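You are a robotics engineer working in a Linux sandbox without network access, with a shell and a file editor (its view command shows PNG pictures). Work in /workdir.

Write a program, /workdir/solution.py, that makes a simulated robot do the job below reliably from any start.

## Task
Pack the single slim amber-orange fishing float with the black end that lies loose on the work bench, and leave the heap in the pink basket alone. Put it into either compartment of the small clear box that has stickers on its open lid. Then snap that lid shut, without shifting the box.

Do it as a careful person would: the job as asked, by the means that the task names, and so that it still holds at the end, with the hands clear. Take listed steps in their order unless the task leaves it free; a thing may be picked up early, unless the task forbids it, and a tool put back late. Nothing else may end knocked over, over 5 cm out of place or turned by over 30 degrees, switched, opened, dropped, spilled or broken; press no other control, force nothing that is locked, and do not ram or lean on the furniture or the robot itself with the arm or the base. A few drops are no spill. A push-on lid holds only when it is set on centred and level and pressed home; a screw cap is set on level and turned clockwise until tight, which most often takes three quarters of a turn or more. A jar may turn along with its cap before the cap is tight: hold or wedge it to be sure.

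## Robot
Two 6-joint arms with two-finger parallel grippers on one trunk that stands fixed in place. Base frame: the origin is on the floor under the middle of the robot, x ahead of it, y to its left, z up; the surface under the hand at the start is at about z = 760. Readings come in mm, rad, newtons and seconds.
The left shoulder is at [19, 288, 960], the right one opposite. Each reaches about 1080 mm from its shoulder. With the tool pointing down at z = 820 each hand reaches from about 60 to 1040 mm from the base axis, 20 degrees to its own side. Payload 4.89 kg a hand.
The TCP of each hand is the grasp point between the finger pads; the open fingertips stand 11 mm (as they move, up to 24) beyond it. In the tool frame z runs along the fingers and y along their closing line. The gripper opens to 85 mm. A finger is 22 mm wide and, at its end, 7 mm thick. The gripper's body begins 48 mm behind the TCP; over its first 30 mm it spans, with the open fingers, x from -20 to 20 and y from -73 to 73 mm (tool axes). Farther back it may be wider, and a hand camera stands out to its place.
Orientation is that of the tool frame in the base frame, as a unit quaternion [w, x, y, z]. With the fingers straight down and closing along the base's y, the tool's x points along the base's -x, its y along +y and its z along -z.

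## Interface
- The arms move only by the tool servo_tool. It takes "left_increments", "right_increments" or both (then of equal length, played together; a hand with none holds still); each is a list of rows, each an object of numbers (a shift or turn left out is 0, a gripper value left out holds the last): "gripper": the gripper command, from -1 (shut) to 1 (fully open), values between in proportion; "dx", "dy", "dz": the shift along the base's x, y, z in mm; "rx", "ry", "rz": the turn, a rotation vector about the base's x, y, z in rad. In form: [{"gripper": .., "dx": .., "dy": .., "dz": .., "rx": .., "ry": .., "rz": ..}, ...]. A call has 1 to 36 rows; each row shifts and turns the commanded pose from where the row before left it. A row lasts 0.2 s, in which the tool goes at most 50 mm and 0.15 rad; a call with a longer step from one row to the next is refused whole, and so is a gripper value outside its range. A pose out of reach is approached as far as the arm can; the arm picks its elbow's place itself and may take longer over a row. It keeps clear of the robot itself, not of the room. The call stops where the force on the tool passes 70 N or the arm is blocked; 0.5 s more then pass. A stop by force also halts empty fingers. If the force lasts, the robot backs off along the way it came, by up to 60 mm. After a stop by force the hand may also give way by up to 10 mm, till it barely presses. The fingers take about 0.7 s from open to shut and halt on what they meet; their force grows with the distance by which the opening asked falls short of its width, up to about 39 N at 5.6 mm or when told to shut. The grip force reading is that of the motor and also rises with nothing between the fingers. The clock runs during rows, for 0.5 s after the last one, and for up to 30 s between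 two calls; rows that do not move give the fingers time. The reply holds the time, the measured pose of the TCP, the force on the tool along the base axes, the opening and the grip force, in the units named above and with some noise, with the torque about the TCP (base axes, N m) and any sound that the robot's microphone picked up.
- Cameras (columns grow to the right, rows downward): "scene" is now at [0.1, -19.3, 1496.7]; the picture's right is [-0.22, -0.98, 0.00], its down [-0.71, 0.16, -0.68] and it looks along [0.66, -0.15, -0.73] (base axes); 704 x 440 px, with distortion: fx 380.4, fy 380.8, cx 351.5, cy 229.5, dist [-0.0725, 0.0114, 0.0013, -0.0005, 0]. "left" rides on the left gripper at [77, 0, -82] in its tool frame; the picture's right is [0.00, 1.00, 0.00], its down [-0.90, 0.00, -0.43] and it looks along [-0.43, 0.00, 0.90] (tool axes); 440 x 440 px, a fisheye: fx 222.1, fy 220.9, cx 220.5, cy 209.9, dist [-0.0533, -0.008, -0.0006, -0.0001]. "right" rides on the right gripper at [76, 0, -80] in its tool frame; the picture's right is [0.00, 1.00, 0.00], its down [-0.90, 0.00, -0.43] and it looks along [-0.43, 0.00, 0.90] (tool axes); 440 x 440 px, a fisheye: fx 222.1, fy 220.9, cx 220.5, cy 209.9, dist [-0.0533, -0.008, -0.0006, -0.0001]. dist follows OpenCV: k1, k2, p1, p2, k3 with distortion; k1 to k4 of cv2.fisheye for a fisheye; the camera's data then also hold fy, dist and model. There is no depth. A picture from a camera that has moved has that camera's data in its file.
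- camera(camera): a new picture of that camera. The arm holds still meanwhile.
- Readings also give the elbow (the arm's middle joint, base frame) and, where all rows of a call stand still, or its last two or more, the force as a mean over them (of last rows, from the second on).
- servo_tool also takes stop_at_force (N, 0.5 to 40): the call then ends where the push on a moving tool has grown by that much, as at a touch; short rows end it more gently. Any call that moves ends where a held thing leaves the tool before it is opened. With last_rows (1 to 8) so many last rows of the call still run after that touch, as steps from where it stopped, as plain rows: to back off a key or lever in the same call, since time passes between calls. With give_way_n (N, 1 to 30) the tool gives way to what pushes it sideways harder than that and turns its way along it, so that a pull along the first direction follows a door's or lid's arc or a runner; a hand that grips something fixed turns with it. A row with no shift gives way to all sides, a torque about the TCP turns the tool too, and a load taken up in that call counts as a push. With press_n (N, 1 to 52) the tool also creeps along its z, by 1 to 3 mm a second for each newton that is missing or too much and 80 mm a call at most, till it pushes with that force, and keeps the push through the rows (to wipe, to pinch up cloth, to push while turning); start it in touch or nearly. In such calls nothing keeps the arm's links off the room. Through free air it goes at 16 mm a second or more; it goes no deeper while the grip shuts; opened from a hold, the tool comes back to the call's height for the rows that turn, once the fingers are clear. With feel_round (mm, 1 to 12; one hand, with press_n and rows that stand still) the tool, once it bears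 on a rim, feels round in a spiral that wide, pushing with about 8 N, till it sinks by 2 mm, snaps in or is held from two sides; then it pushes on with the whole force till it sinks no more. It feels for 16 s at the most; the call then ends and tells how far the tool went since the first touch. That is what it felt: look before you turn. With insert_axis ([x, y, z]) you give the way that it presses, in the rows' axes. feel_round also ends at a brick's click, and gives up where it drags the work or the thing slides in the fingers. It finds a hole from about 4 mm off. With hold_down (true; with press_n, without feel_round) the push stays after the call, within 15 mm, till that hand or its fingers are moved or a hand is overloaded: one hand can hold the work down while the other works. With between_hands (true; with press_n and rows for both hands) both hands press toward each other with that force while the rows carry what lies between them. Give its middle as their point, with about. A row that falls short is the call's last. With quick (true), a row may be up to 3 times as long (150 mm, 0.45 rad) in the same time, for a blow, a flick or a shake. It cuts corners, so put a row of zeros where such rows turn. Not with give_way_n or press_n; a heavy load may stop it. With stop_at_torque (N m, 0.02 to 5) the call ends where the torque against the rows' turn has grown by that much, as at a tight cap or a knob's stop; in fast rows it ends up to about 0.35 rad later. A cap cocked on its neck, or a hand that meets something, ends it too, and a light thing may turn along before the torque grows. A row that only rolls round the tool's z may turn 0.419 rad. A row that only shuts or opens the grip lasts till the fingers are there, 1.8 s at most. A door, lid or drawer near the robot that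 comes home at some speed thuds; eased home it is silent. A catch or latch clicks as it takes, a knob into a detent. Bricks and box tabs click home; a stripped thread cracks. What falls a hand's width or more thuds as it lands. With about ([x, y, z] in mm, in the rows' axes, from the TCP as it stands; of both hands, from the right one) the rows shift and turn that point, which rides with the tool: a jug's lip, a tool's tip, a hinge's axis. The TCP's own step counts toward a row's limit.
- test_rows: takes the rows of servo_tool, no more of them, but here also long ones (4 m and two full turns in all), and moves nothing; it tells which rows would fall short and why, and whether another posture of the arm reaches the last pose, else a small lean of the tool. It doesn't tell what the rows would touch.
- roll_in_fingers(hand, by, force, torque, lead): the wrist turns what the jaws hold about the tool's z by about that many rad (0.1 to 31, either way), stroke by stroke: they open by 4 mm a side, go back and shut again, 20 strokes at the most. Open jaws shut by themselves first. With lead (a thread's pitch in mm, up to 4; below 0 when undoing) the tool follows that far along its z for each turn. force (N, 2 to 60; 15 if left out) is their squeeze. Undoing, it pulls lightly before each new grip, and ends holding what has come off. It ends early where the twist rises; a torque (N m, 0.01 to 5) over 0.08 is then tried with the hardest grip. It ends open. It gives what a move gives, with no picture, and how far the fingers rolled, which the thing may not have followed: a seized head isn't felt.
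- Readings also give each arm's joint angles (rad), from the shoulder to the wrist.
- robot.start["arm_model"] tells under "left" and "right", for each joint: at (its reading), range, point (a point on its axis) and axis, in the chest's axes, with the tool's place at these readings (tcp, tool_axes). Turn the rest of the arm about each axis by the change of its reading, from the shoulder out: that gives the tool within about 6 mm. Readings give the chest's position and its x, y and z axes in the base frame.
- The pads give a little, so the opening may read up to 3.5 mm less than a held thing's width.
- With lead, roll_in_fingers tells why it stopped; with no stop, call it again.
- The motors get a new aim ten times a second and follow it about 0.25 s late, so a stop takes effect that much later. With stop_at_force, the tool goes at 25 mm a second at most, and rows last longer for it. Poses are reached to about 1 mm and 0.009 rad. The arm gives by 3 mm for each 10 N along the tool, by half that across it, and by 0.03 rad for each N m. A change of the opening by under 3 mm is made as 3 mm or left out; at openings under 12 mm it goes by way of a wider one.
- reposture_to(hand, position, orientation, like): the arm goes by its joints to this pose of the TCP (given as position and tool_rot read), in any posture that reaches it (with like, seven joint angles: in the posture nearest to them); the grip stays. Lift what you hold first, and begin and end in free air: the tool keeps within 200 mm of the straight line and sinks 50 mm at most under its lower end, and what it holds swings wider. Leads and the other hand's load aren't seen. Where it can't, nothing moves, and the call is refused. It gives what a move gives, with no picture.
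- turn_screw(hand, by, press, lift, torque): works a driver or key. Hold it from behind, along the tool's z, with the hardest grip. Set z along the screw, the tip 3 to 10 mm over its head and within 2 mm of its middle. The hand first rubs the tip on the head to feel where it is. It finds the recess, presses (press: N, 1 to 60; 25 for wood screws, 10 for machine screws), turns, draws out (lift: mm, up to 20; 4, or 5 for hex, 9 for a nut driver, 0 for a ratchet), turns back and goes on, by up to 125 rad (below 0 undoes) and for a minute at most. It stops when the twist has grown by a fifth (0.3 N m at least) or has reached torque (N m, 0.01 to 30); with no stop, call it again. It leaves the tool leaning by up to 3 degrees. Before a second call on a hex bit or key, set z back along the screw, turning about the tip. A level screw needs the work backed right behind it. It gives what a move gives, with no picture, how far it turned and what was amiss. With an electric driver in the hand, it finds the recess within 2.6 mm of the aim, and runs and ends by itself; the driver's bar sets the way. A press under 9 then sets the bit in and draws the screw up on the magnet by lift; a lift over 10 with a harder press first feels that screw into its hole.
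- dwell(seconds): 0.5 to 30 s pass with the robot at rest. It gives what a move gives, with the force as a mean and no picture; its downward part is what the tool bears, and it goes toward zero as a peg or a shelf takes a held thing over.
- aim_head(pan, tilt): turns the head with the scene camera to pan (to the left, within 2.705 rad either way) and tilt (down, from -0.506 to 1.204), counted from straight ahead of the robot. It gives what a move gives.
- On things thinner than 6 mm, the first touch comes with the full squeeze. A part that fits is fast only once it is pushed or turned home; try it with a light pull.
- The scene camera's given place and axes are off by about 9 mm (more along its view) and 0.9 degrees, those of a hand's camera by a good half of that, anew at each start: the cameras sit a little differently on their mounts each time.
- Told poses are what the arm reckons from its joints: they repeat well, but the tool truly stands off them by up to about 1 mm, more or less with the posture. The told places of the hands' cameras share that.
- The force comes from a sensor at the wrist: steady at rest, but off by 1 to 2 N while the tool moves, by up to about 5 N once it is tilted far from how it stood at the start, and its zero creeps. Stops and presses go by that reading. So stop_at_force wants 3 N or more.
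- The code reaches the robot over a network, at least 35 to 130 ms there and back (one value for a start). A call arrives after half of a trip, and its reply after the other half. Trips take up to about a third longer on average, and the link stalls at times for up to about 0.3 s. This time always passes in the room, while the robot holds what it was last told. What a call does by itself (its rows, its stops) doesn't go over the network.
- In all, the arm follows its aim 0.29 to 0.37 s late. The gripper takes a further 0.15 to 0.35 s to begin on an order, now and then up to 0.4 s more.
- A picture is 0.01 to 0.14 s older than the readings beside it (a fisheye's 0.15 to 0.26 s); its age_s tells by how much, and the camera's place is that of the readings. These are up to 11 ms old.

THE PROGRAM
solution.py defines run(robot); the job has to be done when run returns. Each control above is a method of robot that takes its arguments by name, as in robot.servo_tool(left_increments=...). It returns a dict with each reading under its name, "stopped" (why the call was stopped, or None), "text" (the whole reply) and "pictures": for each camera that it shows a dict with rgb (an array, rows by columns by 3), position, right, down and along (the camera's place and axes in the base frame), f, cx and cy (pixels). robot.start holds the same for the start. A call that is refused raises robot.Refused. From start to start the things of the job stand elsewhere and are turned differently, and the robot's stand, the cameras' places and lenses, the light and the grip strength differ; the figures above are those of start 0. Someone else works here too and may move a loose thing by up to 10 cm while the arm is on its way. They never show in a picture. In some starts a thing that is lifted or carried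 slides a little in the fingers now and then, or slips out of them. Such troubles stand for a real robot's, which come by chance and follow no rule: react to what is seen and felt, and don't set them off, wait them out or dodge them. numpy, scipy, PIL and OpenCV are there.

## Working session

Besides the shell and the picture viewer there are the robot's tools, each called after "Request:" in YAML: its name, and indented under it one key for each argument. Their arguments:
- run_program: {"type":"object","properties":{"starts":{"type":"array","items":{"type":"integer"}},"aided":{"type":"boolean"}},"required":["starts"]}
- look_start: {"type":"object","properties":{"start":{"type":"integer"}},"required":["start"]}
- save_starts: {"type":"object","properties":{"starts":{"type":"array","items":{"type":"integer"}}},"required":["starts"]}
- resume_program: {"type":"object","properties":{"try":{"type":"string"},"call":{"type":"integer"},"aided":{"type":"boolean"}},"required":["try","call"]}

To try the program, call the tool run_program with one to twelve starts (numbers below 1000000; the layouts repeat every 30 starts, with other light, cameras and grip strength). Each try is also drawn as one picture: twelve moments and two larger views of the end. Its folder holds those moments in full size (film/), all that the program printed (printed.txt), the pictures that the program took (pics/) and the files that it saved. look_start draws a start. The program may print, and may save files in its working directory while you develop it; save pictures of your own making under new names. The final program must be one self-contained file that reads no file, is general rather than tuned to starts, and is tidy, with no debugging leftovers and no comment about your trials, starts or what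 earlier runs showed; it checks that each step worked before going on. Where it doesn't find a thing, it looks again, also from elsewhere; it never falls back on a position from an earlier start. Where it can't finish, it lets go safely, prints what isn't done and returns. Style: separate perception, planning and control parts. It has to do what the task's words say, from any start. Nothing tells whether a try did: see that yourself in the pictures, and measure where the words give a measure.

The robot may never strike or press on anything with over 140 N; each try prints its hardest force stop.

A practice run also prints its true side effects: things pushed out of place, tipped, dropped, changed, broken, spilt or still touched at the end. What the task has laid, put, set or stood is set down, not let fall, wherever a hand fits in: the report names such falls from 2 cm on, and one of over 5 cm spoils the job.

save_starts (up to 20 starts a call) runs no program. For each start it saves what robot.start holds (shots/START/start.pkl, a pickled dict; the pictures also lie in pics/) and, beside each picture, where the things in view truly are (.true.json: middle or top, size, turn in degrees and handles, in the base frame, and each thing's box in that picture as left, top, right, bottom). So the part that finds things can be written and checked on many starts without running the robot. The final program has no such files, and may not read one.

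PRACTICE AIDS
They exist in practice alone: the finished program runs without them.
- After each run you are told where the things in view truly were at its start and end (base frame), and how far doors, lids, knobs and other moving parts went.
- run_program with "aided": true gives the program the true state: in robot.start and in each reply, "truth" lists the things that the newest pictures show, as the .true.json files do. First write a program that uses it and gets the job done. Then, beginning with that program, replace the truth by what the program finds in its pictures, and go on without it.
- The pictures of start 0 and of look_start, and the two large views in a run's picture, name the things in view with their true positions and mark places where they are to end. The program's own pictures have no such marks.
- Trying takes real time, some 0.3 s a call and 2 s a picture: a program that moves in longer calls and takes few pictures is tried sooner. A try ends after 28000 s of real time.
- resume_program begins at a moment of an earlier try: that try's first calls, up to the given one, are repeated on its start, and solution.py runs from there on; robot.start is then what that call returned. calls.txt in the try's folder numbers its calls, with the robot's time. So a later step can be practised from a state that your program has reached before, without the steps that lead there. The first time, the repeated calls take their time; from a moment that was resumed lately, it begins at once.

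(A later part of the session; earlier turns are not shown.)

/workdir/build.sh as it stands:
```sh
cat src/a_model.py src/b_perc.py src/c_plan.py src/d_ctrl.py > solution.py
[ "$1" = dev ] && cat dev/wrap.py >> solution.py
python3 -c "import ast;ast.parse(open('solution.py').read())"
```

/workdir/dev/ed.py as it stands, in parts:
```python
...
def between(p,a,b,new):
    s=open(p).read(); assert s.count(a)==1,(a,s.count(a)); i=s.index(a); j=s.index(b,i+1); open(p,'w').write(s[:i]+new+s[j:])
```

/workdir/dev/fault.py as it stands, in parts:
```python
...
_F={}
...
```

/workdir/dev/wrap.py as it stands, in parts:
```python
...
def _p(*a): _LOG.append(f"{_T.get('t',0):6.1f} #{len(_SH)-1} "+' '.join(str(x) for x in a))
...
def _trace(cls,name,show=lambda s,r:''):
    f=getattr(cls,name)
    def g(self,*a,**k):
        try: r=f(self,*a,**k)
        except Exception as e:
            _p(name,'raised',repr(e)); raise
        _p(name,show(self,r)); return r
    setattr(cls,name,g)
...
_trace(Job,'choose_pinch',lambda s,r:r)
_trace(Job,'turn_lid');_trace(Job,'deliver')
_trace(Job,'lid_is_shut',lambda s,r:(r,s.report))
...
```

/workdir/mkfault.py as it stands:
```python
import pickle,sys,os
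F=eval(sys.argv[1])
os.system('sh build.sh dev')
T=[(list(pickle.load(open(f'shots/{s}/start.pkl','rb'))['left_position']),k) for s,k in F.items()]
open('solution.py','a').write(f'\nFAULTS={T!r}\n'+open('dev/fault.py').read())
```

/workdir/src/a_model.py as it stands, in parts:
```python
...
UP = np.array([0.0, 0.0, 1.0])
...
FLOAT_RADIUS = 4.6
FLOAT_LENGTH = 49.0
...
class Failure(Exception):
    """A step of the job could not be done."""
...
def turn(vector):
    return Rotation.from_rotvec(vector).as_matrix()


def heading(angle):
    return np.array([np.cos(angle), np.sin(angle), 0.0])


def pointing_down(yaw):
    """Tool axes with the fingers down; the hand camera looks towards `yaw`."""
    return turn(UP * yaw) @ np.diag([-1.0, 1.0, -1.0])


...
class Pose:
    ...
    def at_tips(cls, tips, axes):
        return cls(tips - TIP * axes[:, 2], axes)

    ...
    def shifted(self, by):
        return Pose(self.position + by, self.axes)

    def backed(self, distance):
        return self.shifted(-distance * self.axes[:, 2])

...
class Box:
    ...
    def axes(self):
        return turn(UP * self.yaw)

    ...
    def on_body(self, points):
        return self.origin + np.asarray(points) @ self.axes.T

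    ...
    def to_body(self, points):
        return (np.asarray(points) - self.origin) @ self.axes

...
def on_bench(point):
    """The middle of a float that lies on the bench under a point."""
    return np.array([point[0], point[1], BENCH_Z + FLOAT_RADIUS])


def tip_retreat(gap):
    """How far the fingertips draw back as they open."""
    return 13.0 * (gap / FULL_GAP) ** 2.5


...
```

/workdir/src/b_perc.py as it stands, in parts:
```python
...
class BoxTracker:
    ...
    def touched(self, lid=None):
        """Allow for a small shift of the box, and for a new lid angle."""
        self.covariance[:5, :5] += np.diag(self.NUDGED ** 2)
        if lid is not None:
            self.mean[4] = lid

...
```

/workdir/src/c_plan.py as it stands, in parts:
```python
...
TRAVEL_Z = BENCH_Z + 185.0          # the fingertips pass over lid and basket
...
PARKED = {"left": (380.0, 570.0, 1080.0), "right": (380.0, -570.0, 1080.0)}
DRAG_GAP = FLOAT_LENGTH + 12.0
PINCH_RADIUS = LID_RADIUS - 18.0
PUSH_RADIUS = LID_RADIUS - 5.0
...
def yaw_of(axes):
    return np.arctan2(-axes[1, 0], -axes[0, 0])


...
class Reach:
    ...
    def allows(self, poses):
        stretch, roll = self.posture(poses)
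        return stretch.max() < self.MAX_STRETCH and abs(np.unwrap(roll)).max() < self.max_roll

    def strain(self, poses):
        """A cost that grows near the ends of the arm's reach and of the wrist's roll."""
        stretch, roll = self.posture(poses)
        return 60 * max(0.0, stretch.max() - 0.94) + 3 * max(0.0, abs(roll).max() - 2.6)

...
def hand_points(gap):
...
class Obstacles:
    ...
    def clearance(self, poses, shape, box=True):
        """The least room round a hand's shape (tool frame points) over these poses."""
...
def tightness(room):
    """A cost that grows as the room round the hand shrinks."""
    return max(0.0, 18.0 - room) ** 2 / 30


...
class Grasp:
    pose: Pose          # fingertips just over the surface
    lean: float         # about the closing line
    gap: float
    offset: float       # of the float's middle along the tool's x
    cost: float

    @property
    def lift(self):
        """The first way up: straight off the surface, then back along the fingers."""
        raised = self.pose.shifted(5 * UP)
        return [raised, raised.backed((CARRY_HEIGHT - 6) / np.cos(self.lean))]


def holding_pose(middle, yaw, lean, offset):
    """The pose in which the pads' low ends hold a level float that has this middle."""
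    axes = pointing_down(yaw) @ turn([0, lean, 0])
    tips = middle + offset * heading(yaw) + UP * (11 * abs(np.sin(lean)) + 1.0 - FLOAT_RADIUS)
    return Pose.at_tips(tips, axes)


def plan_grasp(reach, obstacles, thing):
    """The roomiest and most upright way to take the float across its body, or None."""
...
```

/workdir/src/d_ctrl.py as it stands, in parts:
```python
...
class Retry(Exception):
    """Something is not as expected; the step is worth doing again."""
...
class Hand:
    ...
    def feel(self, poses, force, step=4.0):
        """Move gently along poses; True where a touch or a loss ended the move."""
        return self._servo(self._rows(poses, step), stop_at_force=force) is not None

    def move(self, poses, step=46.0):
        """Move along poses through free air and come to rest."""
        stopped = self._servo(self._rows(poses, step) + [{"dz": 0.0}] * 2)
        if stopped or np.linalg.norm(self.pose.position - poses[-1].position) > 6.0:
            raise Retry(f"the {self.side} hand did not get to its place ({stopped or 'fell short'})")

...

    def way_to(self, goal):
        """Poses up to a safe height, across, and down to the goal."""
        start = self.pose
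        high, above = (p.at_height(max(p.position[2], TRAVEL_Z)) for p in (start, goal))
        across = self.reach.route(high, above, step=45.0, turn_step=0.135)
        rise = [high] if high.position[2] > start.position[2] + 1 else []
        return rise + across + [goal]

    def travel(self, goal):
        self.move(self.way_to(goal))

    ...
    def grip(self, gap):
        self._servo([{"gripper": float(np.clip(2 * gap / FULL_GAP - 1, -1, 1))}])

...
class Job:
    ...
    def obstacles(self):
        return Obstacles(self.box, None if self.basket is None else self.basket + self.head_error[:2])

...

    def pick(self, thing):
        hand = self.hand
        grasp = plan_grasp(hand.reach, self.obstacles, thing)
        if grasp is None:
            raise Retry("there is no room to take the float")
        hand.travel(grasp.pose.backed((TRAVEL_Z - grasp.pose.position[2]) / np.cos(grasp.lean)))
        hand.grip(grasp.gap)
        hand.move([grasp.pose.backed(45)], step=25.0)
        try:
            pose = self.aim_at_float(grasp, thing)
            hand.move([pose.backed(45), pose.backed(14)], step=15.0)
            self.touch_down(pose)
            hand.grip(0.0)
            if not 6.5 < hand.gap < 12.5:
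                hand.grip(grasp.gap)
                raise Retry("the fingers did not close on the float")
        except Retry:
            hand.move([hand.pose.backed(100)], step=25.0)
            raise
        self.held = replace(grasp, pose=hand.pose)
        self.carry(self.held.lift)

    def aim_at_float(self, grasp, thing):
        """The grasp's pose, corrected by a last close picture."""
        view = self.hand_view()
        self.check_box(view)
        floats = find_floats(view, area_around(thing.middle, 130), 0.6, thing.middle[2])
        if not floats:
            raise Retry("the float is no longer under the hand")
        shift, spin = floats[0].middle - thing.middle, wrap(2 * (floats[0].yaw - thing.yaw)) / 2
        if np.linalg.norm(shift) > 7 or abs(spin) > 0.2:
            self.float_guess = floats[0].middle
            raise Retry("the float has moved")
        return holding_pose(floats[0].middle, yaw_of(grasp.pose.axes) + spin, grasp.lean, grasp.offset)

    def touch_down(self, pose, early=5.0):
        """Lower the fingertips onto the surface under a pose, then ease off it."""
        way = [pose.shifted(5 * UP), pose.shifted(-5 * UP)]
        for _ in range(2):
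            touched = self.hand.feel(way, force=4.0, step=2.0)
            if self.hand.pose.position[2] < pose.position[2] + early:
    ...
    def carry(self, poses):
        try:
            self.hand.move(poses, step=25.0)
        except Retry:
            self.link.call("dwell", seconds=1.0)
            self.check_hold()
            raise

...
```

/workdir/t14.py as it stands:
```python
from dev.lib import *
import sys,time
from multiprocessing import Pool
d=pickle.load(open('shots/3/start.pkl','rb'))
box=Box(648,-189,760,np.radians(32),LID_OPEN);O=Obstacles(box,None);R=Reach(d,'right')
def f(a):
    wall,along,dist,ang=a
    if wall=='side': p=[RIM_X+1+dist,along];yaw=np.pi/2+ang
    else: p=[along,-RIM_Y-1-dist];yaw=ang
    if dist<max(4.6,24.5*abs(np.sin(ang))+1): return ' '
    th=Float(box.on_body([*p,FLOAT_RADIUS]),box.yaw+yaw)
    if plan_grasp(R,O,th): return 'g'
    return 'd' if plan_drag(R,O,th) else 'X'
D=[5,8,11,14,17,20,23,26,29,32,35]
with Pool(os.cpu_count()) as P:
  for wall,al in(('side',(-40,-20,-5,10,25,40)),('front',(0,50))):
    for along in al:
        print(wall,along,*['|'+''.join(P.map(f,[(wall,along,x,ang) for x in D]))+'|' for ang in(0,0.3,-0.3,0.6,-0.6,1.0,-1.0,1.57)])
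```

```bash
cd /workdir && python3 - <<'E'
from dev.ed import *
between(C,'def plan_grasp(','@dataclass(frozen=True)\nclass Spot','''def plan_grasp(reach, obstacles, thing):
    """The roomiest and most upright way to take the float across its body, or None."""
    best = None
    leans, twists, slides = (0, 0.17, -0.17, 0.33, -0.33, 0.5, -0.5), (0, 0.3, -0.3), (0, 7, -7)
    for gap, gap_cost in ((30.0, 0.0), (17.0, 1.5)):
        shape = np.concatenate([hand_points(gap), hand_points(2 * FLOAT_RADIUS)])
        for slide, flip, lean, twist in product(slides, (0, np.pi), leans, twists):
            cost = gap_cost + 8 * abs(lean) + 8 * abs(twist) + 0.7 * abs(slide)
            offset = slide - 15 * np.sin(lean)
            if abs(offset) > 8 or (best and cost >= best.cost):
                continue
            pose = holding_pose(thing.middle, thing.yaw + flip + twist, lean, offset)
            way = [pose.backed(d) for d in (0, 15, 30, 50, 75, 100, 130)]
            if not reach.allows(way):
                continue
            room = obstacles.clearance([p.shifted(2 * UP) for p in way], shape)
            cost += tightness(room) + reach.strain(way)
            if room > 2.0 and (best is None or cost < best.cost):
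                best = Grasp(pose, lean, gap, offset, cost)
    return best


def plan_drag(reach, obstacles, thing):
    """For a float too near the box for a finger: a hold on its ends and a way off, or None."""
    shape, options = np.concatenate([hand_points(DRAG_GAP), hand_points(FLOAT_LENGTH)]), []
    holds = [(0, offset) for offset in (0, 4, -4, 8, -8)] + list(product((0.3, -0.3), (0, 2, -2)))
    for flip, lean, (twist, offset) in product((1, -1), (0, 0.15, -0.15), holds):
        yaw = thing.yaw + flip * np.pi / 2 + twist
        pose = holding_pose(thing.middle, yaw, lean, offset).backed(-tip_retreat(DRAG_GAP))
        way = [pose.backed(d) for d in (130, 75, 50, 30, 15, 0)]
        room = obstacles.clearance(way, shape)
        if room > 1.0 and reach.allows(way):
            shift = max((45 * heading(yaw), -45 * heading(yaw)),
                        key=lambda s: obstacles.clearance([pose.shifted(s / 3), pose.shifted(s)], shape))
            options.append((tightness(room) + 15 * abs(lean) + 8 * abs(twist) + 0.3 * abs(offset), pose, shift))
    return min(options, key=lambda option: option[0])[1:] if options else None


''')
E
time python3 t14.py
```

```text
side -40 |ddddddggggg| |  ddggggggg| |  ddddggggg| |    ggggggg| |    dgggggg| |      ggggg| |      ggggg| |       gggg|
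side -20 |ddddddggggg| |  ddddggggg| |  ddddggggg| |    Xgggggg| |    Xgggggg| |      ggggg| |      ggggg| |       gggg|
side -5 |ddddddggggg| |  ddddggggg| |  ddddggggg| |    Xgggggg| |    Xgggggg| |      ggggg| |      ggggg| |       gggg|
side 10 |Xdddddggggg| |  Xdddggggg| |  Xdddggggg| |    Xgggggg| |    XXggggg| |      ggggg| |      ggggg| |       gggg|
side 25 |Xdddddggggg| |  Xdddggggg| |  Xddddgggg| |    Xgggggg| |    XXdgggg| |      ggggg| |      ggggg| |       gggg|
side 40 |XXXXXXggggg| |  XXXdggggg| |  XXdddgggg| |    Xgggggg| |    XXggggg| |      ggggg| |      ggggg| |       gggg|
front 0 |ddddddggggg| |  ddddggggg| |  ddddggggg| |    Xgggggg| |    Xgggggg| |      ggggg| |      ggggg| |       gggg|
front 50 |ddddddggggg| |  ddddggggg| |  ddddggggg| |    dgggggg| |    Xgggggg| |      ggggg| |      ggggg| |       gggg|
real	2m45.241s
user	4m41.549s
sys	0m28.602s
```

```bash
cd /workdir && python3 - <<'E'
from dev.ed import *
sub(C,'''    offset: float       # of the float's middle along the tool's x
    cost: float
''','''    offset: float       # of the float's middle along the tool's x
    room: float         # round the hand on its way down
    cost: float
''')
sub(C,'best = Grasp(pose, lean, gap, offset, cost)','best = Grasp(pose, lean, gap, offset, room, cost)')
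between(C,'def plan_drag(','@dataclass(frozen=True)\nclass Spot','''def plan_end_grasp(reach, obstacles, thing):
    """A hold on the two ends of a float that lies too near the box for a finger, or None."""
    gap, options = FLOAT_LENGTH + 12.0, []
    shape = np.concatenate([hand_points(gap), hand_points(FLOAT_LENGTH)])
    holds = [(0, offset) for offset in (0, 4, -4, 8, -8)] + list(product((0.3, -0.3), (0, 2, -2)))
    for flip, lean, (twist, offset) in product((1, -1), (0, 0.15, -0.15), holds):
        pose = holding_pose(thing.middle, thing.yaw + flip * np.pi / 2 + twist, lean, offset)
        way = [pose.backed(d - tip_retreat(gap)) for d in (0, 15, 30, 50, 75, 130)]
        room = obstacles.clearance(way, shape)
        if room > 1.0 and reach.allows(way):
            cost = tightness(room) + 15 * abs(lean) + 8 * abs(twist) + 0.3 * abs(offset)
            options.append(Grasp(pose, lean, gap, offset, room, cost))
    return min(options, key=lambda grasp: grasp.cost, default=None)


def plan_drag(obstacles, pose):
    """Where to draw a float that is held by its ends so that it lies in the open."""
    shape, ahead = hand_points(FLOAT_LENGTH), heading(yaw_of(pose.axes))
    ways = [[pose.shifted(sign * d * ahead) for d in (15, 30, 45)] for sign in (1, -1)]
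    return max(ways, key=lambda way: obstacles.clearance(way, shape))


''')
sub(C,'DRAG_GAP = FLOAT_LENGTH + 12.0\n','')
between(D,'    def pick(self, thing):','    def aim_at_float(','''    def pick(self, thing):
        hand = self.hand
        grasp = plan_grasp(hand.reach, self.obstacles, thing)
        if grasp is None:
            self.drag_clear(thing)
            raise Retry("the float lay too close to the box")
        self.reach_for(grasp, thing)
        hand.grip(0.0)
        if not 6.5 < hand.gap < 12.5:
            hand.grip(grasp.gap)
            hand.back_off()
            raise Retry("the fingers did not close on the float")
        self.held = replace(grasp, pose=hand.pose)
        self.carry(self.held.lift)

    def drag_clear(self, thing):
        """Take the float by its ends and draw it over the bench into the open."""
        hand = self.hand
        grasp = plan_end_grasp(hand.reach, self.obstacles, thing)
        if grasp is None:
            raise Failure("there is no room to take the float")
        self.reach_for(grasp, thing)
        hand.lift(tip_retreat(grasp.gap) - tip_retreat(FLOAT_LENGTH))
        hand.grip(FLOAT_LENGTH - 5.0)
        hand.feel(plan_drag(self.obstacles, hand.pose), force=12.0)
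        hand.grip(grasp.gap)
        self.float_guess = on_bench(hand.pose.tips)
        self.tracker.touched()
        hand.back_off()

    def reach_for(self, grasp, thing):
        """Bring the open fingers down round the float; by feel where there is little room."""
        hand = self.hand
        hand.travel(grasp.pose.backed((TRAVEL_Z - grasp.pose.position[2]) / np.cos(grasp.lean)))
        hand.grip(grasp.gap)
        hand.move([grasp.pose.backed(45)], step=25.0)
        try:
            pose = self.aim_at_float(grasp, thing).backed(-tip_retreat(grasp.gap))
            hand.move([pose.backed(45), pose.backed(14 if grasp.room > 5.0 else 40)], step=15.0)
            self.touch_down(pose)
        except Retry:
            hand.back_off()
            raise

''')
sub(D,'''    def way_to(self, goal):''','''    def back_off(self):
        self.move([self.pose.backed(100)], step=25.0)

    def way_to(self, goal):''')
sub(W,"_trace(Job,'turn_lid')","_trace(Job,'drag_clear');_trace(Job,'reach_for',lambda s,r:(s.hand.gap,s.hand.pose.axes[:,2].round(2)));_trace(Hand,'grip',lambda s,r:s.gap);_trace(Job,'turn_lid')")
E
python3 mkfault.py "{3:('slip',14),0:('slip',8),4:('slip',12),7:('slip',18),8:('slip',10),9:('slip',22),12:('slip',15),14:('slip',6)}"
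```

```text
(no output)
```

Request:
run_program:
  starts: [3,0,4,7,8,9,12,14]
  aided: true

```text
start 3: the program ran to its end; ended at 191 s after 93 calls; force stops 0; side effects: none; picture: runs/013_start3/film.png
truly, at the start (base frame, mm): amber float middle [751.0, 59.0, 765.0], turned -127.0 degrees; labelled sorting box middle [648.0, -189.0, 775.0], turned 32.0 degrees; labelled sorting box lid middle [609.0, -127.0, 827.0], turned to 120.1 degrees (shut 0.0, open 182.0); mobile phone middle [786.0, -556.0, 764.0], turned -84.0 degrees
truly, at the end (base frame, mm): amber float middle [628.0, -212.0, 768.0], turned -57.0 degrees; labelled sorting box middle [650.0, -190.0, 775.0], turned 32.0 degrees; labelled sorting box lid middle [650.0, -190.0, 796.0], turned to -0.0 degrees (shut 0.0, open 182.0); small lime float middle [978.0, -132.0, 829.0], turned 64.0 degrees; white bottle cap middle [840.0, -450.0, 766.0], turned -90.0 degrees; pink basket middle [989.0, -111.0, 842.0], turned -86.0 degrees; wooden float middle [978.0, -102.0, 823.0], turned -85.0 degrees; steel rod middle [938.0, -431.0, 762.0], turned -87.0 degrees; red and navy float middle [1022.0, -76.0, 819.0], turned 30.0 degrees; wooden float middle [1039.0, -132.0, 820.0], turned 117.0 degrees; frosted sorting box middle [1032.0, -299.0, 805.0], turned -89.0 degrees; pliers handle middle [932.0, -457.0, 765.0], turned to 0.0 degrees (shut 0.0, open 28.0); red and navy float middle [1007.0, -47.0, 814.0], turned -169.0 degrees; mobile phone middle [786.0, -556.0, 764.0], turned -84.0 degrees; flat-nosed pliers middle [932.0, -471.0, 764.0], turned -90.0 degrees; pink float middle [1026.0, -35.0, 815.0], turned -68.0 degrees
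truly, parts that move: labelled sorting box lid turns from 0 (shut) to 182 (open) degrees: 120.1 at the start, -0 to 120.4 on the way, -0 at the end; pliers handle turns from 0 (shut) to 28 (open) degrees: 0 at the start, 0 to 0 on the way, 0 at the end
Trying again: the float slipped out of the fingers.
Done: the float is in the box and the lid is snapped shut.

start 0: the program ran to its end; ended at 164 s after 87 calls; force stops 0; side effects: none; picture: runs/013_start0/film.png
truly, at the start (base frame, mm): amber float middle [510.0, 32.0, 765.0], turned -125.0 degrees; labelled sorting box middle [686.0, -73.0, 775.0], turned -118.0 degrees; labelled sorting box lid middle [752.0, -107.0, 827.0], turned to 120.1 degrees (shut 0.0, open 182.0); white bottle cap middle [790.0, -400.0, 766.0], turned -90.0 degrees; lime barrel float middle [909.0, -108.0, 817.0], turned 79.0 degrees; small lime float middle [917.0, -128.0, 814.0], turned 98.0 degrees; mobile phone middle [736.0, -506.0, 764.0], turned -84.0 degrees; wooden float middle [936.0, -133.0, 818.0], turned 53.0 degrees; small lime float middle [928.0, -83.0, 829.0], turned 64.0 degrees; steel rod middle [888.0, -381.0, 762.0], turned -87.0 degrees; wooden float middle [918.0, -73.0, 822.0], turned 36.0 degrees; pliers handle middle [882.0, -407.0, 765.0], turned to 0.0 degrees (shut 0.0, open 28.0); small lime float middle [956.0, -125.0, 822.0], turned 55.0 degrees; flat-nosed pliers middle [882.0, -421.0, 764.0], turned -90.0 degrees; pink basket middle [939.0, -61.0, 842.0], turned -86.0 degrees; wooden float middle [928.0, -52.0, 823.0], turned -85.0 degrees
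truly, at the end (base frame, mm): amber float middle [700.0, -44.0, 768.0], turned -28.0 degrees; labelled sorting box middle [687.0, -75.0, 775.0], turned -118.0 degrees; labelled sorting box lid middle [687.0, -75.0, 796.0], turned to -0.0 degrees (shut 0.0, open 182.0); orange float middle [859.0, -29.0, 814.0], turned 42.0 degrees; large lime float middle [861.0, -43.0, 810.0], turned 37.0 degrees; large lime float middle [866.0, -65.0, 820.0], turned -97.0 degrees; red and navy float middle [857.0, -14.0, 818.0], turned -163.0 degrees; large lime float middle [876.0, 2.0, 827.0], turned 6.0 degrees; orange float middle [885.0, -83.0, 822.0], turned 4.0 degrees; pink float middle [870.0, 7.0, 814.0], turned -19.0 degrees; wooden float middle [879.0, -54.0, 815.0], turned 81.0 degrees; orange float middle [868.0, -132.0, 815.0], turned -41.0 degrees; pink float middle [874.0, -97.0, 809.0], turned 170.0 degrees; orange float middle [879.0, -19.0, 808.0], turned -83.0 degrees; orange float middle [879.0, 20.0, 815.0], turned 24.0 degrees; orange float middle [872.0, 29.0, 807.0], turned 1.0 degrees
truly, parts that move: labelled sorting box lid turns from 0 (shut) to 182 (open) degrees: 120.1 at the start, -0 to 120.9 on the way, -0 at the end; pliers handle turns from 0 (shut) to 28 (open) degrees: 0 at the start, 0 to 0 on the way, 0 at the end
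Trying again: the float slipped out of the fingers.
Done: the float is in the box and the lid is snapped shut.

start 4: the program ran to its end; ended at 183 s after 90 calls; force stops 0; side effects: none; picture: runs/013_start4/film.png
truly, at the start (base frame, mm): amber float middle [503.0, -45.0, 765.0], turned -51.0 degrees; labelled sorting box middle [556.0, 67.0, 775.0], turned 36.0 degrees; labelled sorting box lid middle [513.0, 127.0, 827.0], turned to 120.1 degrees (shut 0.0, open 182.0); maroon bead bag middle [1018.0, 462.0, 853.0], turned -93.0 degrees; knotted bead bag middle [1023.0, 398.0, 856.0], turned -93.0 degrees; small paper bag middle [1041.0, 465.0, 852.0]; line stop carton middle [1030.0, 441.0, 774.0], turned -93.0 degrees
truly, at the end (base frame, mm): amber float middle [535.0, 42.0, 768.0], turned 126.0 degrees; labelled sorting box middle [556.0, 67.0, 775.0], turned 36.0 degrees; labelled sorting box lid middle [556.0, 68.0, 796.0], turned to -0.0 degrees (shut 0.0, open 182.0); small lime float middle [893.0, 12.0, 817.0], turned 72.0 degrees; wooden float middle [890.0, -34.0, 819.0], turned 90.0 degrees; orange float middle [891.0, -17.0, 812.0], turned 112.0 degrees; orange float middle [898.0, -4.0, 812.0], turned -86.0 degrees; pink float middle [893.0, -8.0, 799.0], turned -93.0 degrees; red and navy float middle [907.0, -14.0, 818.0], turned -163.0 degrees; orange float middle [909.0, -29.0, 814.0], turned 42.0 degrees; orange float middle [906.0, 6.0, 800.0], turned -76.0 degrees; large lime float middle [926.0, 2.0, 827.0], turned 6.0 degrees; orange float middle [922.0, 29.0, 807.0], turned 1.0 degrees; orange float middle [912.0, -27.0, 801.0], turned -23.0 degrees; pink float middle [904.0, -42.0, 798.0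], turned 125.0 degrees; orange float middle [929.0, 20.0, 815.0], turned 24.0 degrees
truly, parts that move: labelled sorting box lid turns from 0 (shut) to 182 (open) degrees: 120.1 at the start, 0 to 120.1 on the way, -0 at the end
Trying again: the float slipped out of the fingers.
Done: the float is in the box and the lid is snapped shut.

start 7: the program ran to its end; ended at 175 s after 90 calls; force stops 0; side effects: none; picture: runs/013_start7/film.png
truly, at the start (base frame, mm): amber float middle [514.0, 92.0, 765.0], turned 136.0 degrees; labelled sorting box middle [746.0, -67.0, 775.0], turned 34.0 degrees; labelled sorting box lid middle [705.0, -6.0, 827.0], turned to 120.1 degrees (shut 0.0, open 182.0); white bottle cap middle [840.0, -400.0, 766.0], turned -90.0 degrees; mobile phone middle [786.0, -506.0, 764.0], turned -84.0 degrees
truly, at the end (base frame, mm): amber float middle [724.0, -89.0, 768.0], turned 124.0 degrees; labelled sorting box middle [746.0, -66.0, 775.0], turned 34.0 degrees; labelled sorting box lid middle [746.0, -66.0, 796.0], turned to -0.0 degrees (shut 0.0, open 182.0); pink float middle [953.0, -62.0, 815.0], turned 39.0 degrees; wooden float middle [952.0, -37.0, 822.0], turned 54.0 degrees; lime barrel float middle [959.0, -109.0, 817.0], turned 79.0 degrees; wooden float middle [968.0, -73.0, 822.0], turned 36.0 degrees; red and navy float middle [958.0, -140.0, 810.0], turned -58.0 degrees; small lime float middle [978.0, -83.0, 829.0], turned 64.0 degrees; pink float middle [958.0, -95.0, 811.0], turned 177.0 degrees; small lime float middle [967.0, -128.0, 814.0], turned 98.0 degrees; pink basket middle [989.0, -61.0, 842.0], turned -86.0 degrees; orange float middle [970.0, -84.0, 814.0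], turned 178.0 degrees; wooden float middle [978.0, -52.0, 823.0], turned -85.0 degrees; wooden float middle [986.0, -133.0, 818.0], turned 53.0 degrees; orange float middle [986.0, -118.0, 813.0], turned 27.0 degrees
truly, parts that move: labelled sorting box lid turns from 0 (shut) to 182 (open) degrees: 120.1 at the start, -0 to 120.2 on the way, -0 at the end; pliers handle turns from 0 (shut) to 28 (open) degrees: 0 at the start, 0 to 0 on the way, 0 at the end; frosted sorting box lid turns from 0 (shut) to 182 (open) degrees: 158.2 at the start, 158.2 to 158.2 on the way, 158.2 at the end
Trying again: the float slipped out of the fingers.
Done: the float is in the box and the lid is snapped shut.

start 8: the program ran to its end; ended at 202 s after 100 calls; force stops 0; side effects: none; picture: runs/013_start8/film.png
truly, at the start (base frame, mm): amber float middle [739.0, 202.0, 765.0], turned -44.0 degrees; labelled sorting box middle [596.0, -266.0, 775.0], turned 167.0 degrees; labelled sorting box lid middle [579.0, -338.0, 827.0], turned to 120.1 degrees (shut 0.0, open 182.0); mobile phone middle [686.0, -456.0, 764.0], turned -84.0 degrees; white bottle cap middle [740.0, -350.0, 766.0], turned -90.0 degrees; swivel box lid middle [816.0, -498.0, 800.0], turned to -0.0 degrees (shut 0.0, open 182.0); swivel bag middle [815.0, -454.0, 774.0], turned 5.0 degrees; swivel box middle [816.0, -498.0, 777.0], turned -87.0 degrees; red jar lid middle [700.0, -670.0, 767.0], turned -90.0 degrees; swivel bag middle [823.0, -542.0, 775.0], turned -2.0 degrees; flat-nosed pliers middle [832.0, -371.0, 764.0], turned -90.0 degrees; pliers handle middle [832.0, -357.0, 765.0], turned to 0.0 degrees (shut 0.0, open 28.0); steel rod middle [838.0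, -331.0, 762.0], turned -87.0 degrees; small lime float middle [874.0, 72.0, 819.0], turned 79.0 degrees; pink float middle [869.0, 28.0, 819.0], turned -50.0 degrees; wooden float middle [867.0, 48.0, 818.0], turned 149.0 degrees
truly, at the end (base frame, mm): amber float middle [570.0, -258.0, 768.0], turned 72.0 degrees; labelled sorting box middle [600.0, -273.0, 775.0], turned 162.0 degrees; labelled sorting box lid middle [600.0, -273.0, 796.0], turned to -0.0 degrees (shut 0.0, open 182.0); white bottle cap middle [740.0, -350.0, 766.0], turned -90.0 degrees; small lime float middle [809.0, -100.0, 818.0], turned 130.0 degrees; lime barrel float middle [801.0, -79.0, 808.0], turned -81.0 degrees; orange float middle [816.0, -100.0, 804.0], turned 175.0 degrees; mobile phone middle [686.0, -456.0, 764.0], turned -84.0 degrees; orange float middle [809.0, -88.0, 801.0], turned -103.0 degrees; wooden float middle [833.0, -111.0, 810.0], turned 172.0 degrees; steel rod middle [838.0, -331.0, 762.0], turned -87.0 degrees; pliers handle middle [832.0, -357.0, 765.0], turned to 0.0 degrees (shut 0.0, open 28.0); flat-nosed pliers middle [832.0, -371.0, 764.0], turned -90.0 degrees; wooden float middle [886.0, -83.0, 818.0], turned 53.0 degrees; swivel bag middle [815.0, -454.0, 774.0], turned 5.0 degrees; small lime float middle [878.0, -32.0, 829.0], turned 64.0 degrees
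truly, parts that move: labelled sorting box lid turns from 0 (shut) to 182 (open) degrees: 120.1 at the start, 0 to 120.1 on the way, -0 at the end; swivel box lid turns from 0 (shut) to 182 (open) degrees: -0 at the start, -0 to -0 on the way, -0 at the end; pliers handle turns from 0 (shut) to 28 (open) degrees: 0 at the start, 0 to 0 on the way, 0 at the end
Trying again: the float slipped out of the fingers.
Trying again: the box is not where it was.
Done: the float is in the box and the lid is snapped shut.

start 9: the program ran to its end; ended at 190 s after 89 calls; force stops 1, the hardest at 70 N; side effects: none; picture: runs/013_start9/film.png
truly, at the start (base frame, mm): amber float middle [824.0, -16.0, 765.0], turned -156.0 degrees; labelled sorting box middle [543.0, 42.0, 775.0], turned 179.0 degrees; labelled sorting box lid middle [542.0, -31.0, 827.0], turned to 120.1 degrees (shut 0.0, open 182.0)
truly, at the end (base frame, mm): amber float middle [573.0, 43.0, 768.0], turned -92.0 degrees; labelled sorting box middle [542.0, 42.0, 775.0], turned 177.0 degrees; labelled sorting box lid middle [542.0, 41.0, 796.0], turned to -0.0 degrees (shut 0.0, open 182.0); wooden float middle [890.0, 16.0, 819.0], turned 90.0 degrees
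truly, parts that move: labelled sorting box lid turns from 0 (shut) to 182 (open) degrees: 120.1 at the start, -0 to 120.1 on the way, -0 at the end
Trying again: the float slipped out of the fingers.
Done: the float is in the box and the lid is snapped shut.

start 12: the program ran to its end; ended at 173 s after 85 calls; force stops 0; side effects: none; picture: runs/013_start12/film.png
truly, at the start (base frame, mm): amber float middle [546.0, -156.0, 765.0], turned -124.0 degrees; labelled sorting box middle [564.0, -42.0, 775.0], turned -22.0 degrees; labelled sorting box lid middle [591.0, 27.0, 827.0], turned to 120.1 degrees (shut 0.0, open 182.0); white bottle cap middle [790.0, -400.0, 766.0], turned -90.0 degrees; mobile phone middle [736.0, -506.0, 764.0], turned -84.0 degrees; large lime float middle [876.0, 2.0, 827.0], turned 6.0 degrees; swivel box lid middle [866.0, -548.0, 800.0], turned to -0.0 degrees (shut 0.0, open 182.0); pliers handle middle [882.0, -407.0, 765.0], turned to 0.0 degrees (shut 0.0, open 28.0); swivel bag middle [865.0, -504.0, 774.0], turned 5.0 degrees; orange float middle [899.0, 33.0, 817.0], turned -2.0 degrees; flat-nosed pliers middle [882.0, -421.0, 764.0], turned -90.0 degrees; steel rod middle [888.0, -381.0, 762.0], turned -87.0 degrees; wooden float middle [906.0, 15.0, 819.0], turned -28.0 degrees; swivel box middle [866.0, -548.0, 777.0], turned -87.0 degrees; orange float middle [901.0, -20.0, 822.0], turned 32.0 degrees; pink float middle [896.0, -20.0, 811.0], turned -58.0 degrees
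truly, at the end (base frame, mm): amber float middle [532.0, -37.0, 768.0], turned 68.0 degrees; labelled sorting box middle [564.0, -43.0, 775.0], turned -22.0 degrees; labelled sorting box lid middle [564.0, -43.0, 796.0], turned to -0.0 degrees (shut 0.0, open 182.0); wooden float middle [840.0, -34.0, 819.0], turned 90.0 degrees; lime barrel float middle [849.0, -78.0, 822.0], turned -47.0 degrees; wooden float middle [851.0, -102.0, 820.0], turned -63.0 degrees; orange float middle [841.0, -17.0, 812.0], turned 112.0 degrees; small lime float middle [843.0, 12.0, 817.0], turned 72.0 degrees; red and navy float middle [850.0, -65.0, 814.0], turned -117.0 degrees; orange float middle [849.0, -102.0, 807.0], turned -85.0 degrees; orange float middle [848.0, -4.0, 812.0], turned -86.0 degrees; orange float middle [859.0, -29.0, 814.0], turned 42.0 degrees; orange float middle [853.0, -70.0, 799.0], turned -47.0 degrees; large lime float middle [861.0, -43.0, 810.0], turned 37.0 degrees; lime barrel float middle [851.0, -129.0, 808.0], turned -81.0 degrees; pink float middle [843.0, -8.0, 799.0], turned -93.0 degrees
truly, parts that move: labelled sorting box lid turns from 0 (shut) to 182 (open) degrees: 120.1 at the start, -0 to 120.3 on the way, -0 at the end; swivel box lid turns from 0 (shut) to 182 (open) degrees: -0 at the start, -0 to -0 on the way, -0 at the end; pliers handle turns from 0 (shut) to 28 (open) degrees: 0 at the start, 0 to 0 on the way, 0 at the end
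Trying again: the float slipped out of the fingers.
Done: the float is in the box and the lid is snapped shut.

start 14: the program ran to its end; ended at 177 s after 91 calls; force stops 0; side effects: none; picture: runs/013_start14/film.png
truly, at the start (base frame, mm): amber float middle [630.0, 184.0, 765.0], turned 94.0 degrees; labelled sorting box middle [528.0, 16.0, 775.0], turned -169.0 degrees; labelled sorting box lid middle [542.0, -56.0, 827.0], turned to 120.1 degrees (shut 0.0, open 182.0); white bottle cap middle [790.0, -400.0, 766.0], turned -90.0 degrees; orange float middle [885.0, -83.0, 822.0], turned 4.0 degrees; lime barrel float middle [909.0, -108.0, 817.0], turned 79.0 degrees; pink float middle [903.0, -62.0, 815.0], turned 39.0 degrees; knotted bead bag middle [973.0, 398.0, 856.0], turned -93.0 degrees; mobile phone middle [736.0, -506.0, 764.0], turned -84.0 degrees; wooden float middle [918.0, -73.0, 822.0], turned 36.0 degrees; wooden float middle [902.0, -37.0, 822.0], turned 54.0 degrees; wooden float middle [936.0, -133.0, 818.0], turned 53.0 degrees; small lime float middle [928.0, -83.0, 829.0], turned 64.0 degrees; orange float middle [901.0, -20.0, 822.0], turned 32.0 degrees; orange float middle [936.0, -118.0, 813.0], turned 27.0 degrees; maroon bead bag middle [968.0, 462.0, 853.0], turned -93.0 degrees
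truly, at the end (base frame, mm): amber float middle [555.0, 28.0, 768.0], turned -78.0 degrees; labelled sorting box middle [528.0, 17.0, 775.0], turned -168.0 degrees; labelled sorting box lid middle [528.0, 17.0, 796.0], turned to -0.0 degrees (shut 0.0, open 182.0); wooden float middle [918.0, -73.0, 822.0], turned 36.0 degrees; wooden float middle [928.0, -52.0, 823.0], turned -85.0 degrees
truly, parts that move: labelled sorting box lid turns from 0 (shut) to 182 (open) degrees: 120.1 at the start, -0 to 120.1 on the way, -0 at the end
Trying again: the float slipped out of the fingers.
Done: the float is in the box and the lid is snapped shut.
```

```bash
cd /workdir && for s in 8 9; do echo == $s; sed -n '/INJECT/,$p' runs/013_start$s/log.txt | sed 's/np.float64//g' | cut -c1-190 | head -60; done; grep -c drag_clear runs/013_*/log.txt
```

```text
== 8
  55.1 #7 INJECT slip
  56.6 #8 held None
  57.5 #8 grip 0.0
  57.5 #8 deliver raised Retry('the float slipped out of the fingers')
  61.4 #8 grip 85.3
  61.4 #9 floats [([550.2, -199.0], -132)] true ([551.0, -199.0, 765.0], -132.0)
  63.6 #10 floats [([549.5, -198.6], 48)] true ([551.0, -199.0, 765.0], -132.0)
  63.6 #10 with_height [ 550.1 -198.7  766.1]
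  63.6 #10 use left
  76.3 #10 grip 29.5
  78.3 #11 box True [87.0, 87.0, 87.0, 0.9] [595.4, -267.0, 760.2, 166.3, 119.8] st 0.0 true ([596.0, -266.0, 775.0], 167.0, 0, 120.1)
  78.3 #11 floats [([551.7, -197.6], -130)] true ([551.0, -199.0, 765.0], -132.0)
  86.0 #11 touch_down [ 554.2 -191.6  760.4]
  86.0 #11 reach_for (29.5, array([-0.01,  0.  , -1.  ]))
  87.3 #11 grip 9.2
  88.9 #11 pick (0, 30.0, 15.8, 9.2)
  88.9 #12 held 6.480731225296442
  88.9 #12 box False [9.0, 86.0, 86.0, 0.9] [595.4, -267.0, 760.2, 166.3, 119.8] st 0.0 true ([601.0, -270.0, 775.0], 164.0, 0, 120.1)
  88.9 #12 deliver raised Retry('the box is not where it was')
  93.1 #13 box False [27.0, 137.0, 137.0, 13.5] [595.4, -267.0, 760.2, 166.3, 119.8] st 0.82 true ([601.0, -270.0, 775.0], 164.0, 0, 120.1)
  93.1 #13 box True [135.0, 137.0, 137.0, 0.2] [599.7, -271.2, 759.8, 164.1, 120.2] st 0.91 true ([601.0, -270.0, 775.0], 164.0, 0, 120.1)
  93.1 #14 held 6.226284584980237
  93.1 #14 box True [134.0, 137.0, 137.0, 0.0] [599.7, -271.2, 759.8, 164.1, 120.2] st 0.91 true ([601.0, -270.0, 775.0], 164.0, 0, 120.1)
  96.4 #15 held 6.126116071428571
  96.4 #15 box True [104.0, 106.0, 106.0, 0.4] [599.6, -271.1, 759.8, 164.2, 120.1] st 0.0 true ([601.0, -270.0, 775.0], 164.0, 0, 120.1)
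  99.5 #16 held 5.064994882292733
  99.5 #16 box True [70.0, 70.0, 70.0, 2.9] [599.6, -271.1, 760.0, 164.2, 120.0] st 0.0 true ([601.0, -270.0, 775.0], 164.0, 0, 120.1)
 107.1 #16 touch_down [ 567.9 -265.6  764.2]
 108.3 #16 grip 15.3
 110.5 #16 deliver 
 115.0 #16 grip 85.3
 115.0 #17 floats [([569.1, -258.6], 73)] true ([571.0, -257.0, 768.0], 74.0)
 116.8 #18 floats [([568.1, -259.1], 73)] true ([571.0, -257.0, 768.0], 74.0)
 116.8 #18 with_height [ 569.3 -258.3  767.9]
 122.2 #18 use right
 125.3 #19 box True [137.0, 137.0, 137.0, 1.0] [599.7, -272.6, 759.9, 164.1, 119.5] st 0.9 true ([601.0, -270.0, 775.0], 164.0, 0, 120.1)
 129.1 #20 box True [134.0, 137.0, 137.0, 0.7] [599.8, -271.0, 759.9, 164.0, 119.5] st 0.91 true ([601.0, -270.0, 775.0], 164.0, 0, 120.1)
 138.1 #21 box True [137.0, 137.0, 137.0, 1.1] [599.9, -271.2, 759.9, 164.0, 119.7] st 0.94 true ([601.0, -270.0, 775.0], 164.0, 0, 120.1)
 138.1 #21 choose_pinch Pinch(corner=-1, facing=1, lean=0, until=(0.8726646259971648))
 146.8 #21 grip 23.7
 148.7 #22 box True [128.0, 137.0, 137.0, 0.3] [600.0, -271.2, 759.7, 164.0, 119.7] st 0.0 true ([601.0, -270.0, 775.0], 164.0, 0, 120.1)
 150.6 #23 box True [131.0, 137.0, 137.0, 0.5] [599.9, -271.3, 759.7, 164.0, 119.6] st 0.0 true ([601.0, -270.0, 775.0], 164.0, 0, 120.1)
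 153.2 #23 grip 12.7
 154.4 #23 grip 6.4
 166.6 #23 grip 23.9
 168.4 #24 box True [87.0, 137.0, 137.0, 2.2] [599.0, -274.7, 759.9, 164.6, 48.3] st 0.0 true ([600.0, -273.0, 775.0], 162.0, 0, 48.1)
 168.4 #24 turn_lid 
 172.6 #24 grip 0.0
 183.9 #24 press_harder (800.4, 2.3)
 185.4 #24 press_harder (800.1, 5.3)
 186.8 #24 press_harder (799.9, 7.4)
 188.3 #24 press_harder (799.7, 9.8)
 189.7 #24 press_harder (799.5, 12.1)
 191.2 #24 press_harder (799.4, 13.8)
 191.2 #24 heard click
 192.6 #24 press_harder (797.0, 11.0)
 199.0 #24 lid_is_shut (np.True_, ((0.8499102435597479), True, True))
== 9
  57.2 #7 INJECT slip
  58.9 #8 held None
  60.0 #8 grip 0.0
  60.0 #8 deliver raised Retry('the float slipped out of the fingers')
  64.6 #8 grip 85.3
  64.6 #9 floats [([632.5, 63.2], 118)] true ([633.0, 64.0, 765.0], 117.0)
  64.6 #9 use left
  77.1 #9 grip 16.8
  79.3 #10 box True [60.0, 62.0, 62.0, 0.2] [542.8, 42.1, 760.0, 179.4, 119.7] st 0.0 true ([543.0, 42.0, 775.0], 179.0, 0, 120.1)
  79.3 #10 floats [([632.0, 64.2], 118)] true ([633.0, 64.0, 765.0], 117.0)
  87.5 #10 touch_down [632.5  64.2 761.5]
  87.5 #10 reach_for (16.8, array([ 0.01, -0.  , -1.  ]))
  89.1 #10 grip 9.3
  91.0 #10 pick (0, 17.0, 9.9, 9.3)
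  91.0 #11 held -0.6504796163069544
  91.0 #11 box True [61.0, 63.0, 63.0, 0.2] [542.8, 42.1, 760.0, 179.5, 119.7] st 0.0 true ([543.0, 42.0, 775.0], 179.0, 0, 120.1)
 101.8 #12 held -0.2156019656019656
 101.8 #12 box True [68.0, 68.0, 68.0, 0.3] [542.9, 42.1, 760.0, 179.5, 119.7] st 0.0 true ([543.0, 42.0, 775.0], 179.0, 0, 120.1)
 109.5 #12 touch_down [573.3  44.4 765.4]
 111.3 #12 grip 15.1
 113.8 #12 deliver 
 118.0 #12 grip 84.7
 118.0 #13 floats [([573.3, 44.6], -91)] true ([573.0, 45.0, 768.0], -90.0)
 120.2 #14 floats [([574.4, 43.5], -91)] true ([573.0, 45.0, 768.0], -90.0)
 120.2 #14 with_height [573.1  44.7 768.3]
 120.2 #14 use left
 124.5 #15 box True [132.0, 137.0, 137.0, 0.1] [542.5, 42.0, 760.0, 179.5, 119.8] st 0.94 true ([543.0, 42.0, 775.0], 179.0, 0, 120.1)
 124.5 #15 choose_pinch Pinch(corner=-1, facing=1, lean=0, until=(0.8726646259971648))
 128.9 #15 grip 24.4
 130.9 #16 box True [123.0, 137.0, 137.0, 2.5] [542.5, 42.4, 760.4, 179.5, 120.3] st 0.0 true ([543.0, 42.0, 775.0], 179.0, 0, 120.1)
 133.1 #17 box True [108.0, 137.0, 137.0, 0.5] [542.5, 42.4, 760.4, 179.5, 120.3] st 0.0 true ([543.0, 42.0, 775.0], 179.0, 0, 120.1)
 136.2 #17 grip 13.6
 137.7 #17 grip 6.4
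 150.3 #17 grip 24.1
 152.3 #18 box True [105.0, 137.0, 137.0, 1.2] [542.0, 41.1, 760.5, 177.3, 47.9] st 0.0 true ([542.0, 41.0, 775.0], 177.0, 0, 48.0)
 152.3 #18 turn_lid 
 156.8 #18 grip 0.0
 168.4 #18 press_harder (801.0, 2.5)
 170.1 #18 press_harder (800.7, 4.8)
 171.7 #18 press_harder (800.5, 6.9)
 173.3 #18 press_harder (800.3, 9.3)
 174.9 #18 press_harder (800.1, 11.4)
 176.6 #18 press_harder (799.8, 13.8)
 178.2 #18 press_harder (799.5, 16.0)
 178.2 #18 heard click
 178.2 #18 STOP stopped in row 4 (left hand): the force on the tool passed its limit at 70 N (the readings are from after the stop); the commanded pose is now the measured one
 179.7 #18 press_harder (797.4, 1.3)
 187.3 #18 lid_is_shut (np.True_, ((0.6616398284198794), True, True))
runs/013_start0/log.txt:0
runs/013_start12/log.txt:0
runs/013_start14/log.txt:0
runs/013_start3/log.txt:0
runs/013_start4/log.txt:0
runs/013_start7/log.txt:0
runs/013_start8/log.txt:0
runs/013_start9/log.txt:0
```

```bash
cd /workdir && python3 - <<'E'
from dev.ed import *
sub(C,'''            pose = holding_pose(thing.middle, thing.yaw + flip + twist, lean, offset)
            way = [pose.backed(d) for d in (0, 15, 30, 50, 75, 100, 130)]
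            if not reach.allows(way):
                continue
''','''            pose = holding_pose(thing.middle, thing.yaw + flip + twist, lean, offset)
            way = [pose.backed(d) for d in (0, 15, 30, 50, 75, 100, 130)]
            if not reach.allows(way) or (twist and not free_to_turn(obstacles, thing, twist)):
                continue
''')
sub(C,'''def plan_grasp(''','''def free_to_turn(obstacles, thing, twist):
    """Whether the closing fingers can turn the float without its ends pushing at anything."""
    line = np.outer(np.linspace(-0.5, 0.5, 11), [FLOAT_LENGTH, 0, 0])
    return obstacles.clearance([Pose(thing.middle, pointing_down(thing.yaw + twist))], line) > FLOAT_RADIUS


def plan_grasp(''')
E
cat >> dev/fault.py <<'E'
_sd=Job.set_down
def _sd2(self,pose):
    k=_F.get('kind')
    if k and k[0]=='drop':
        _F['kind']=None;h=self.hand;b=self.box
        x=k[1]*np.sign(b.to_body(h.pose.tips)[0])
        p=Pose.at_tips(b.on_body([x,k[2],33.]),turn(UP*k[3])@h.pose.axes)
        h.move([p.shifted(8*UP),p],step=15.);h.grip(20.);h.grip(0.);_p('INJECT drop')
        raise Retry('injected')
    return _sd(self,pose)
Job.set_down=_sd2
E
python3 mkfault.py "{3:('drop',71,-10,0),0:('drop',76,0,0),4:('drop',81,-5,0.2),7:('drop',0,-54,1.57),8:('drop',75,-20,0.3),9:('drop',25,-58,1.57)}"
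```

```text
(no output)
```

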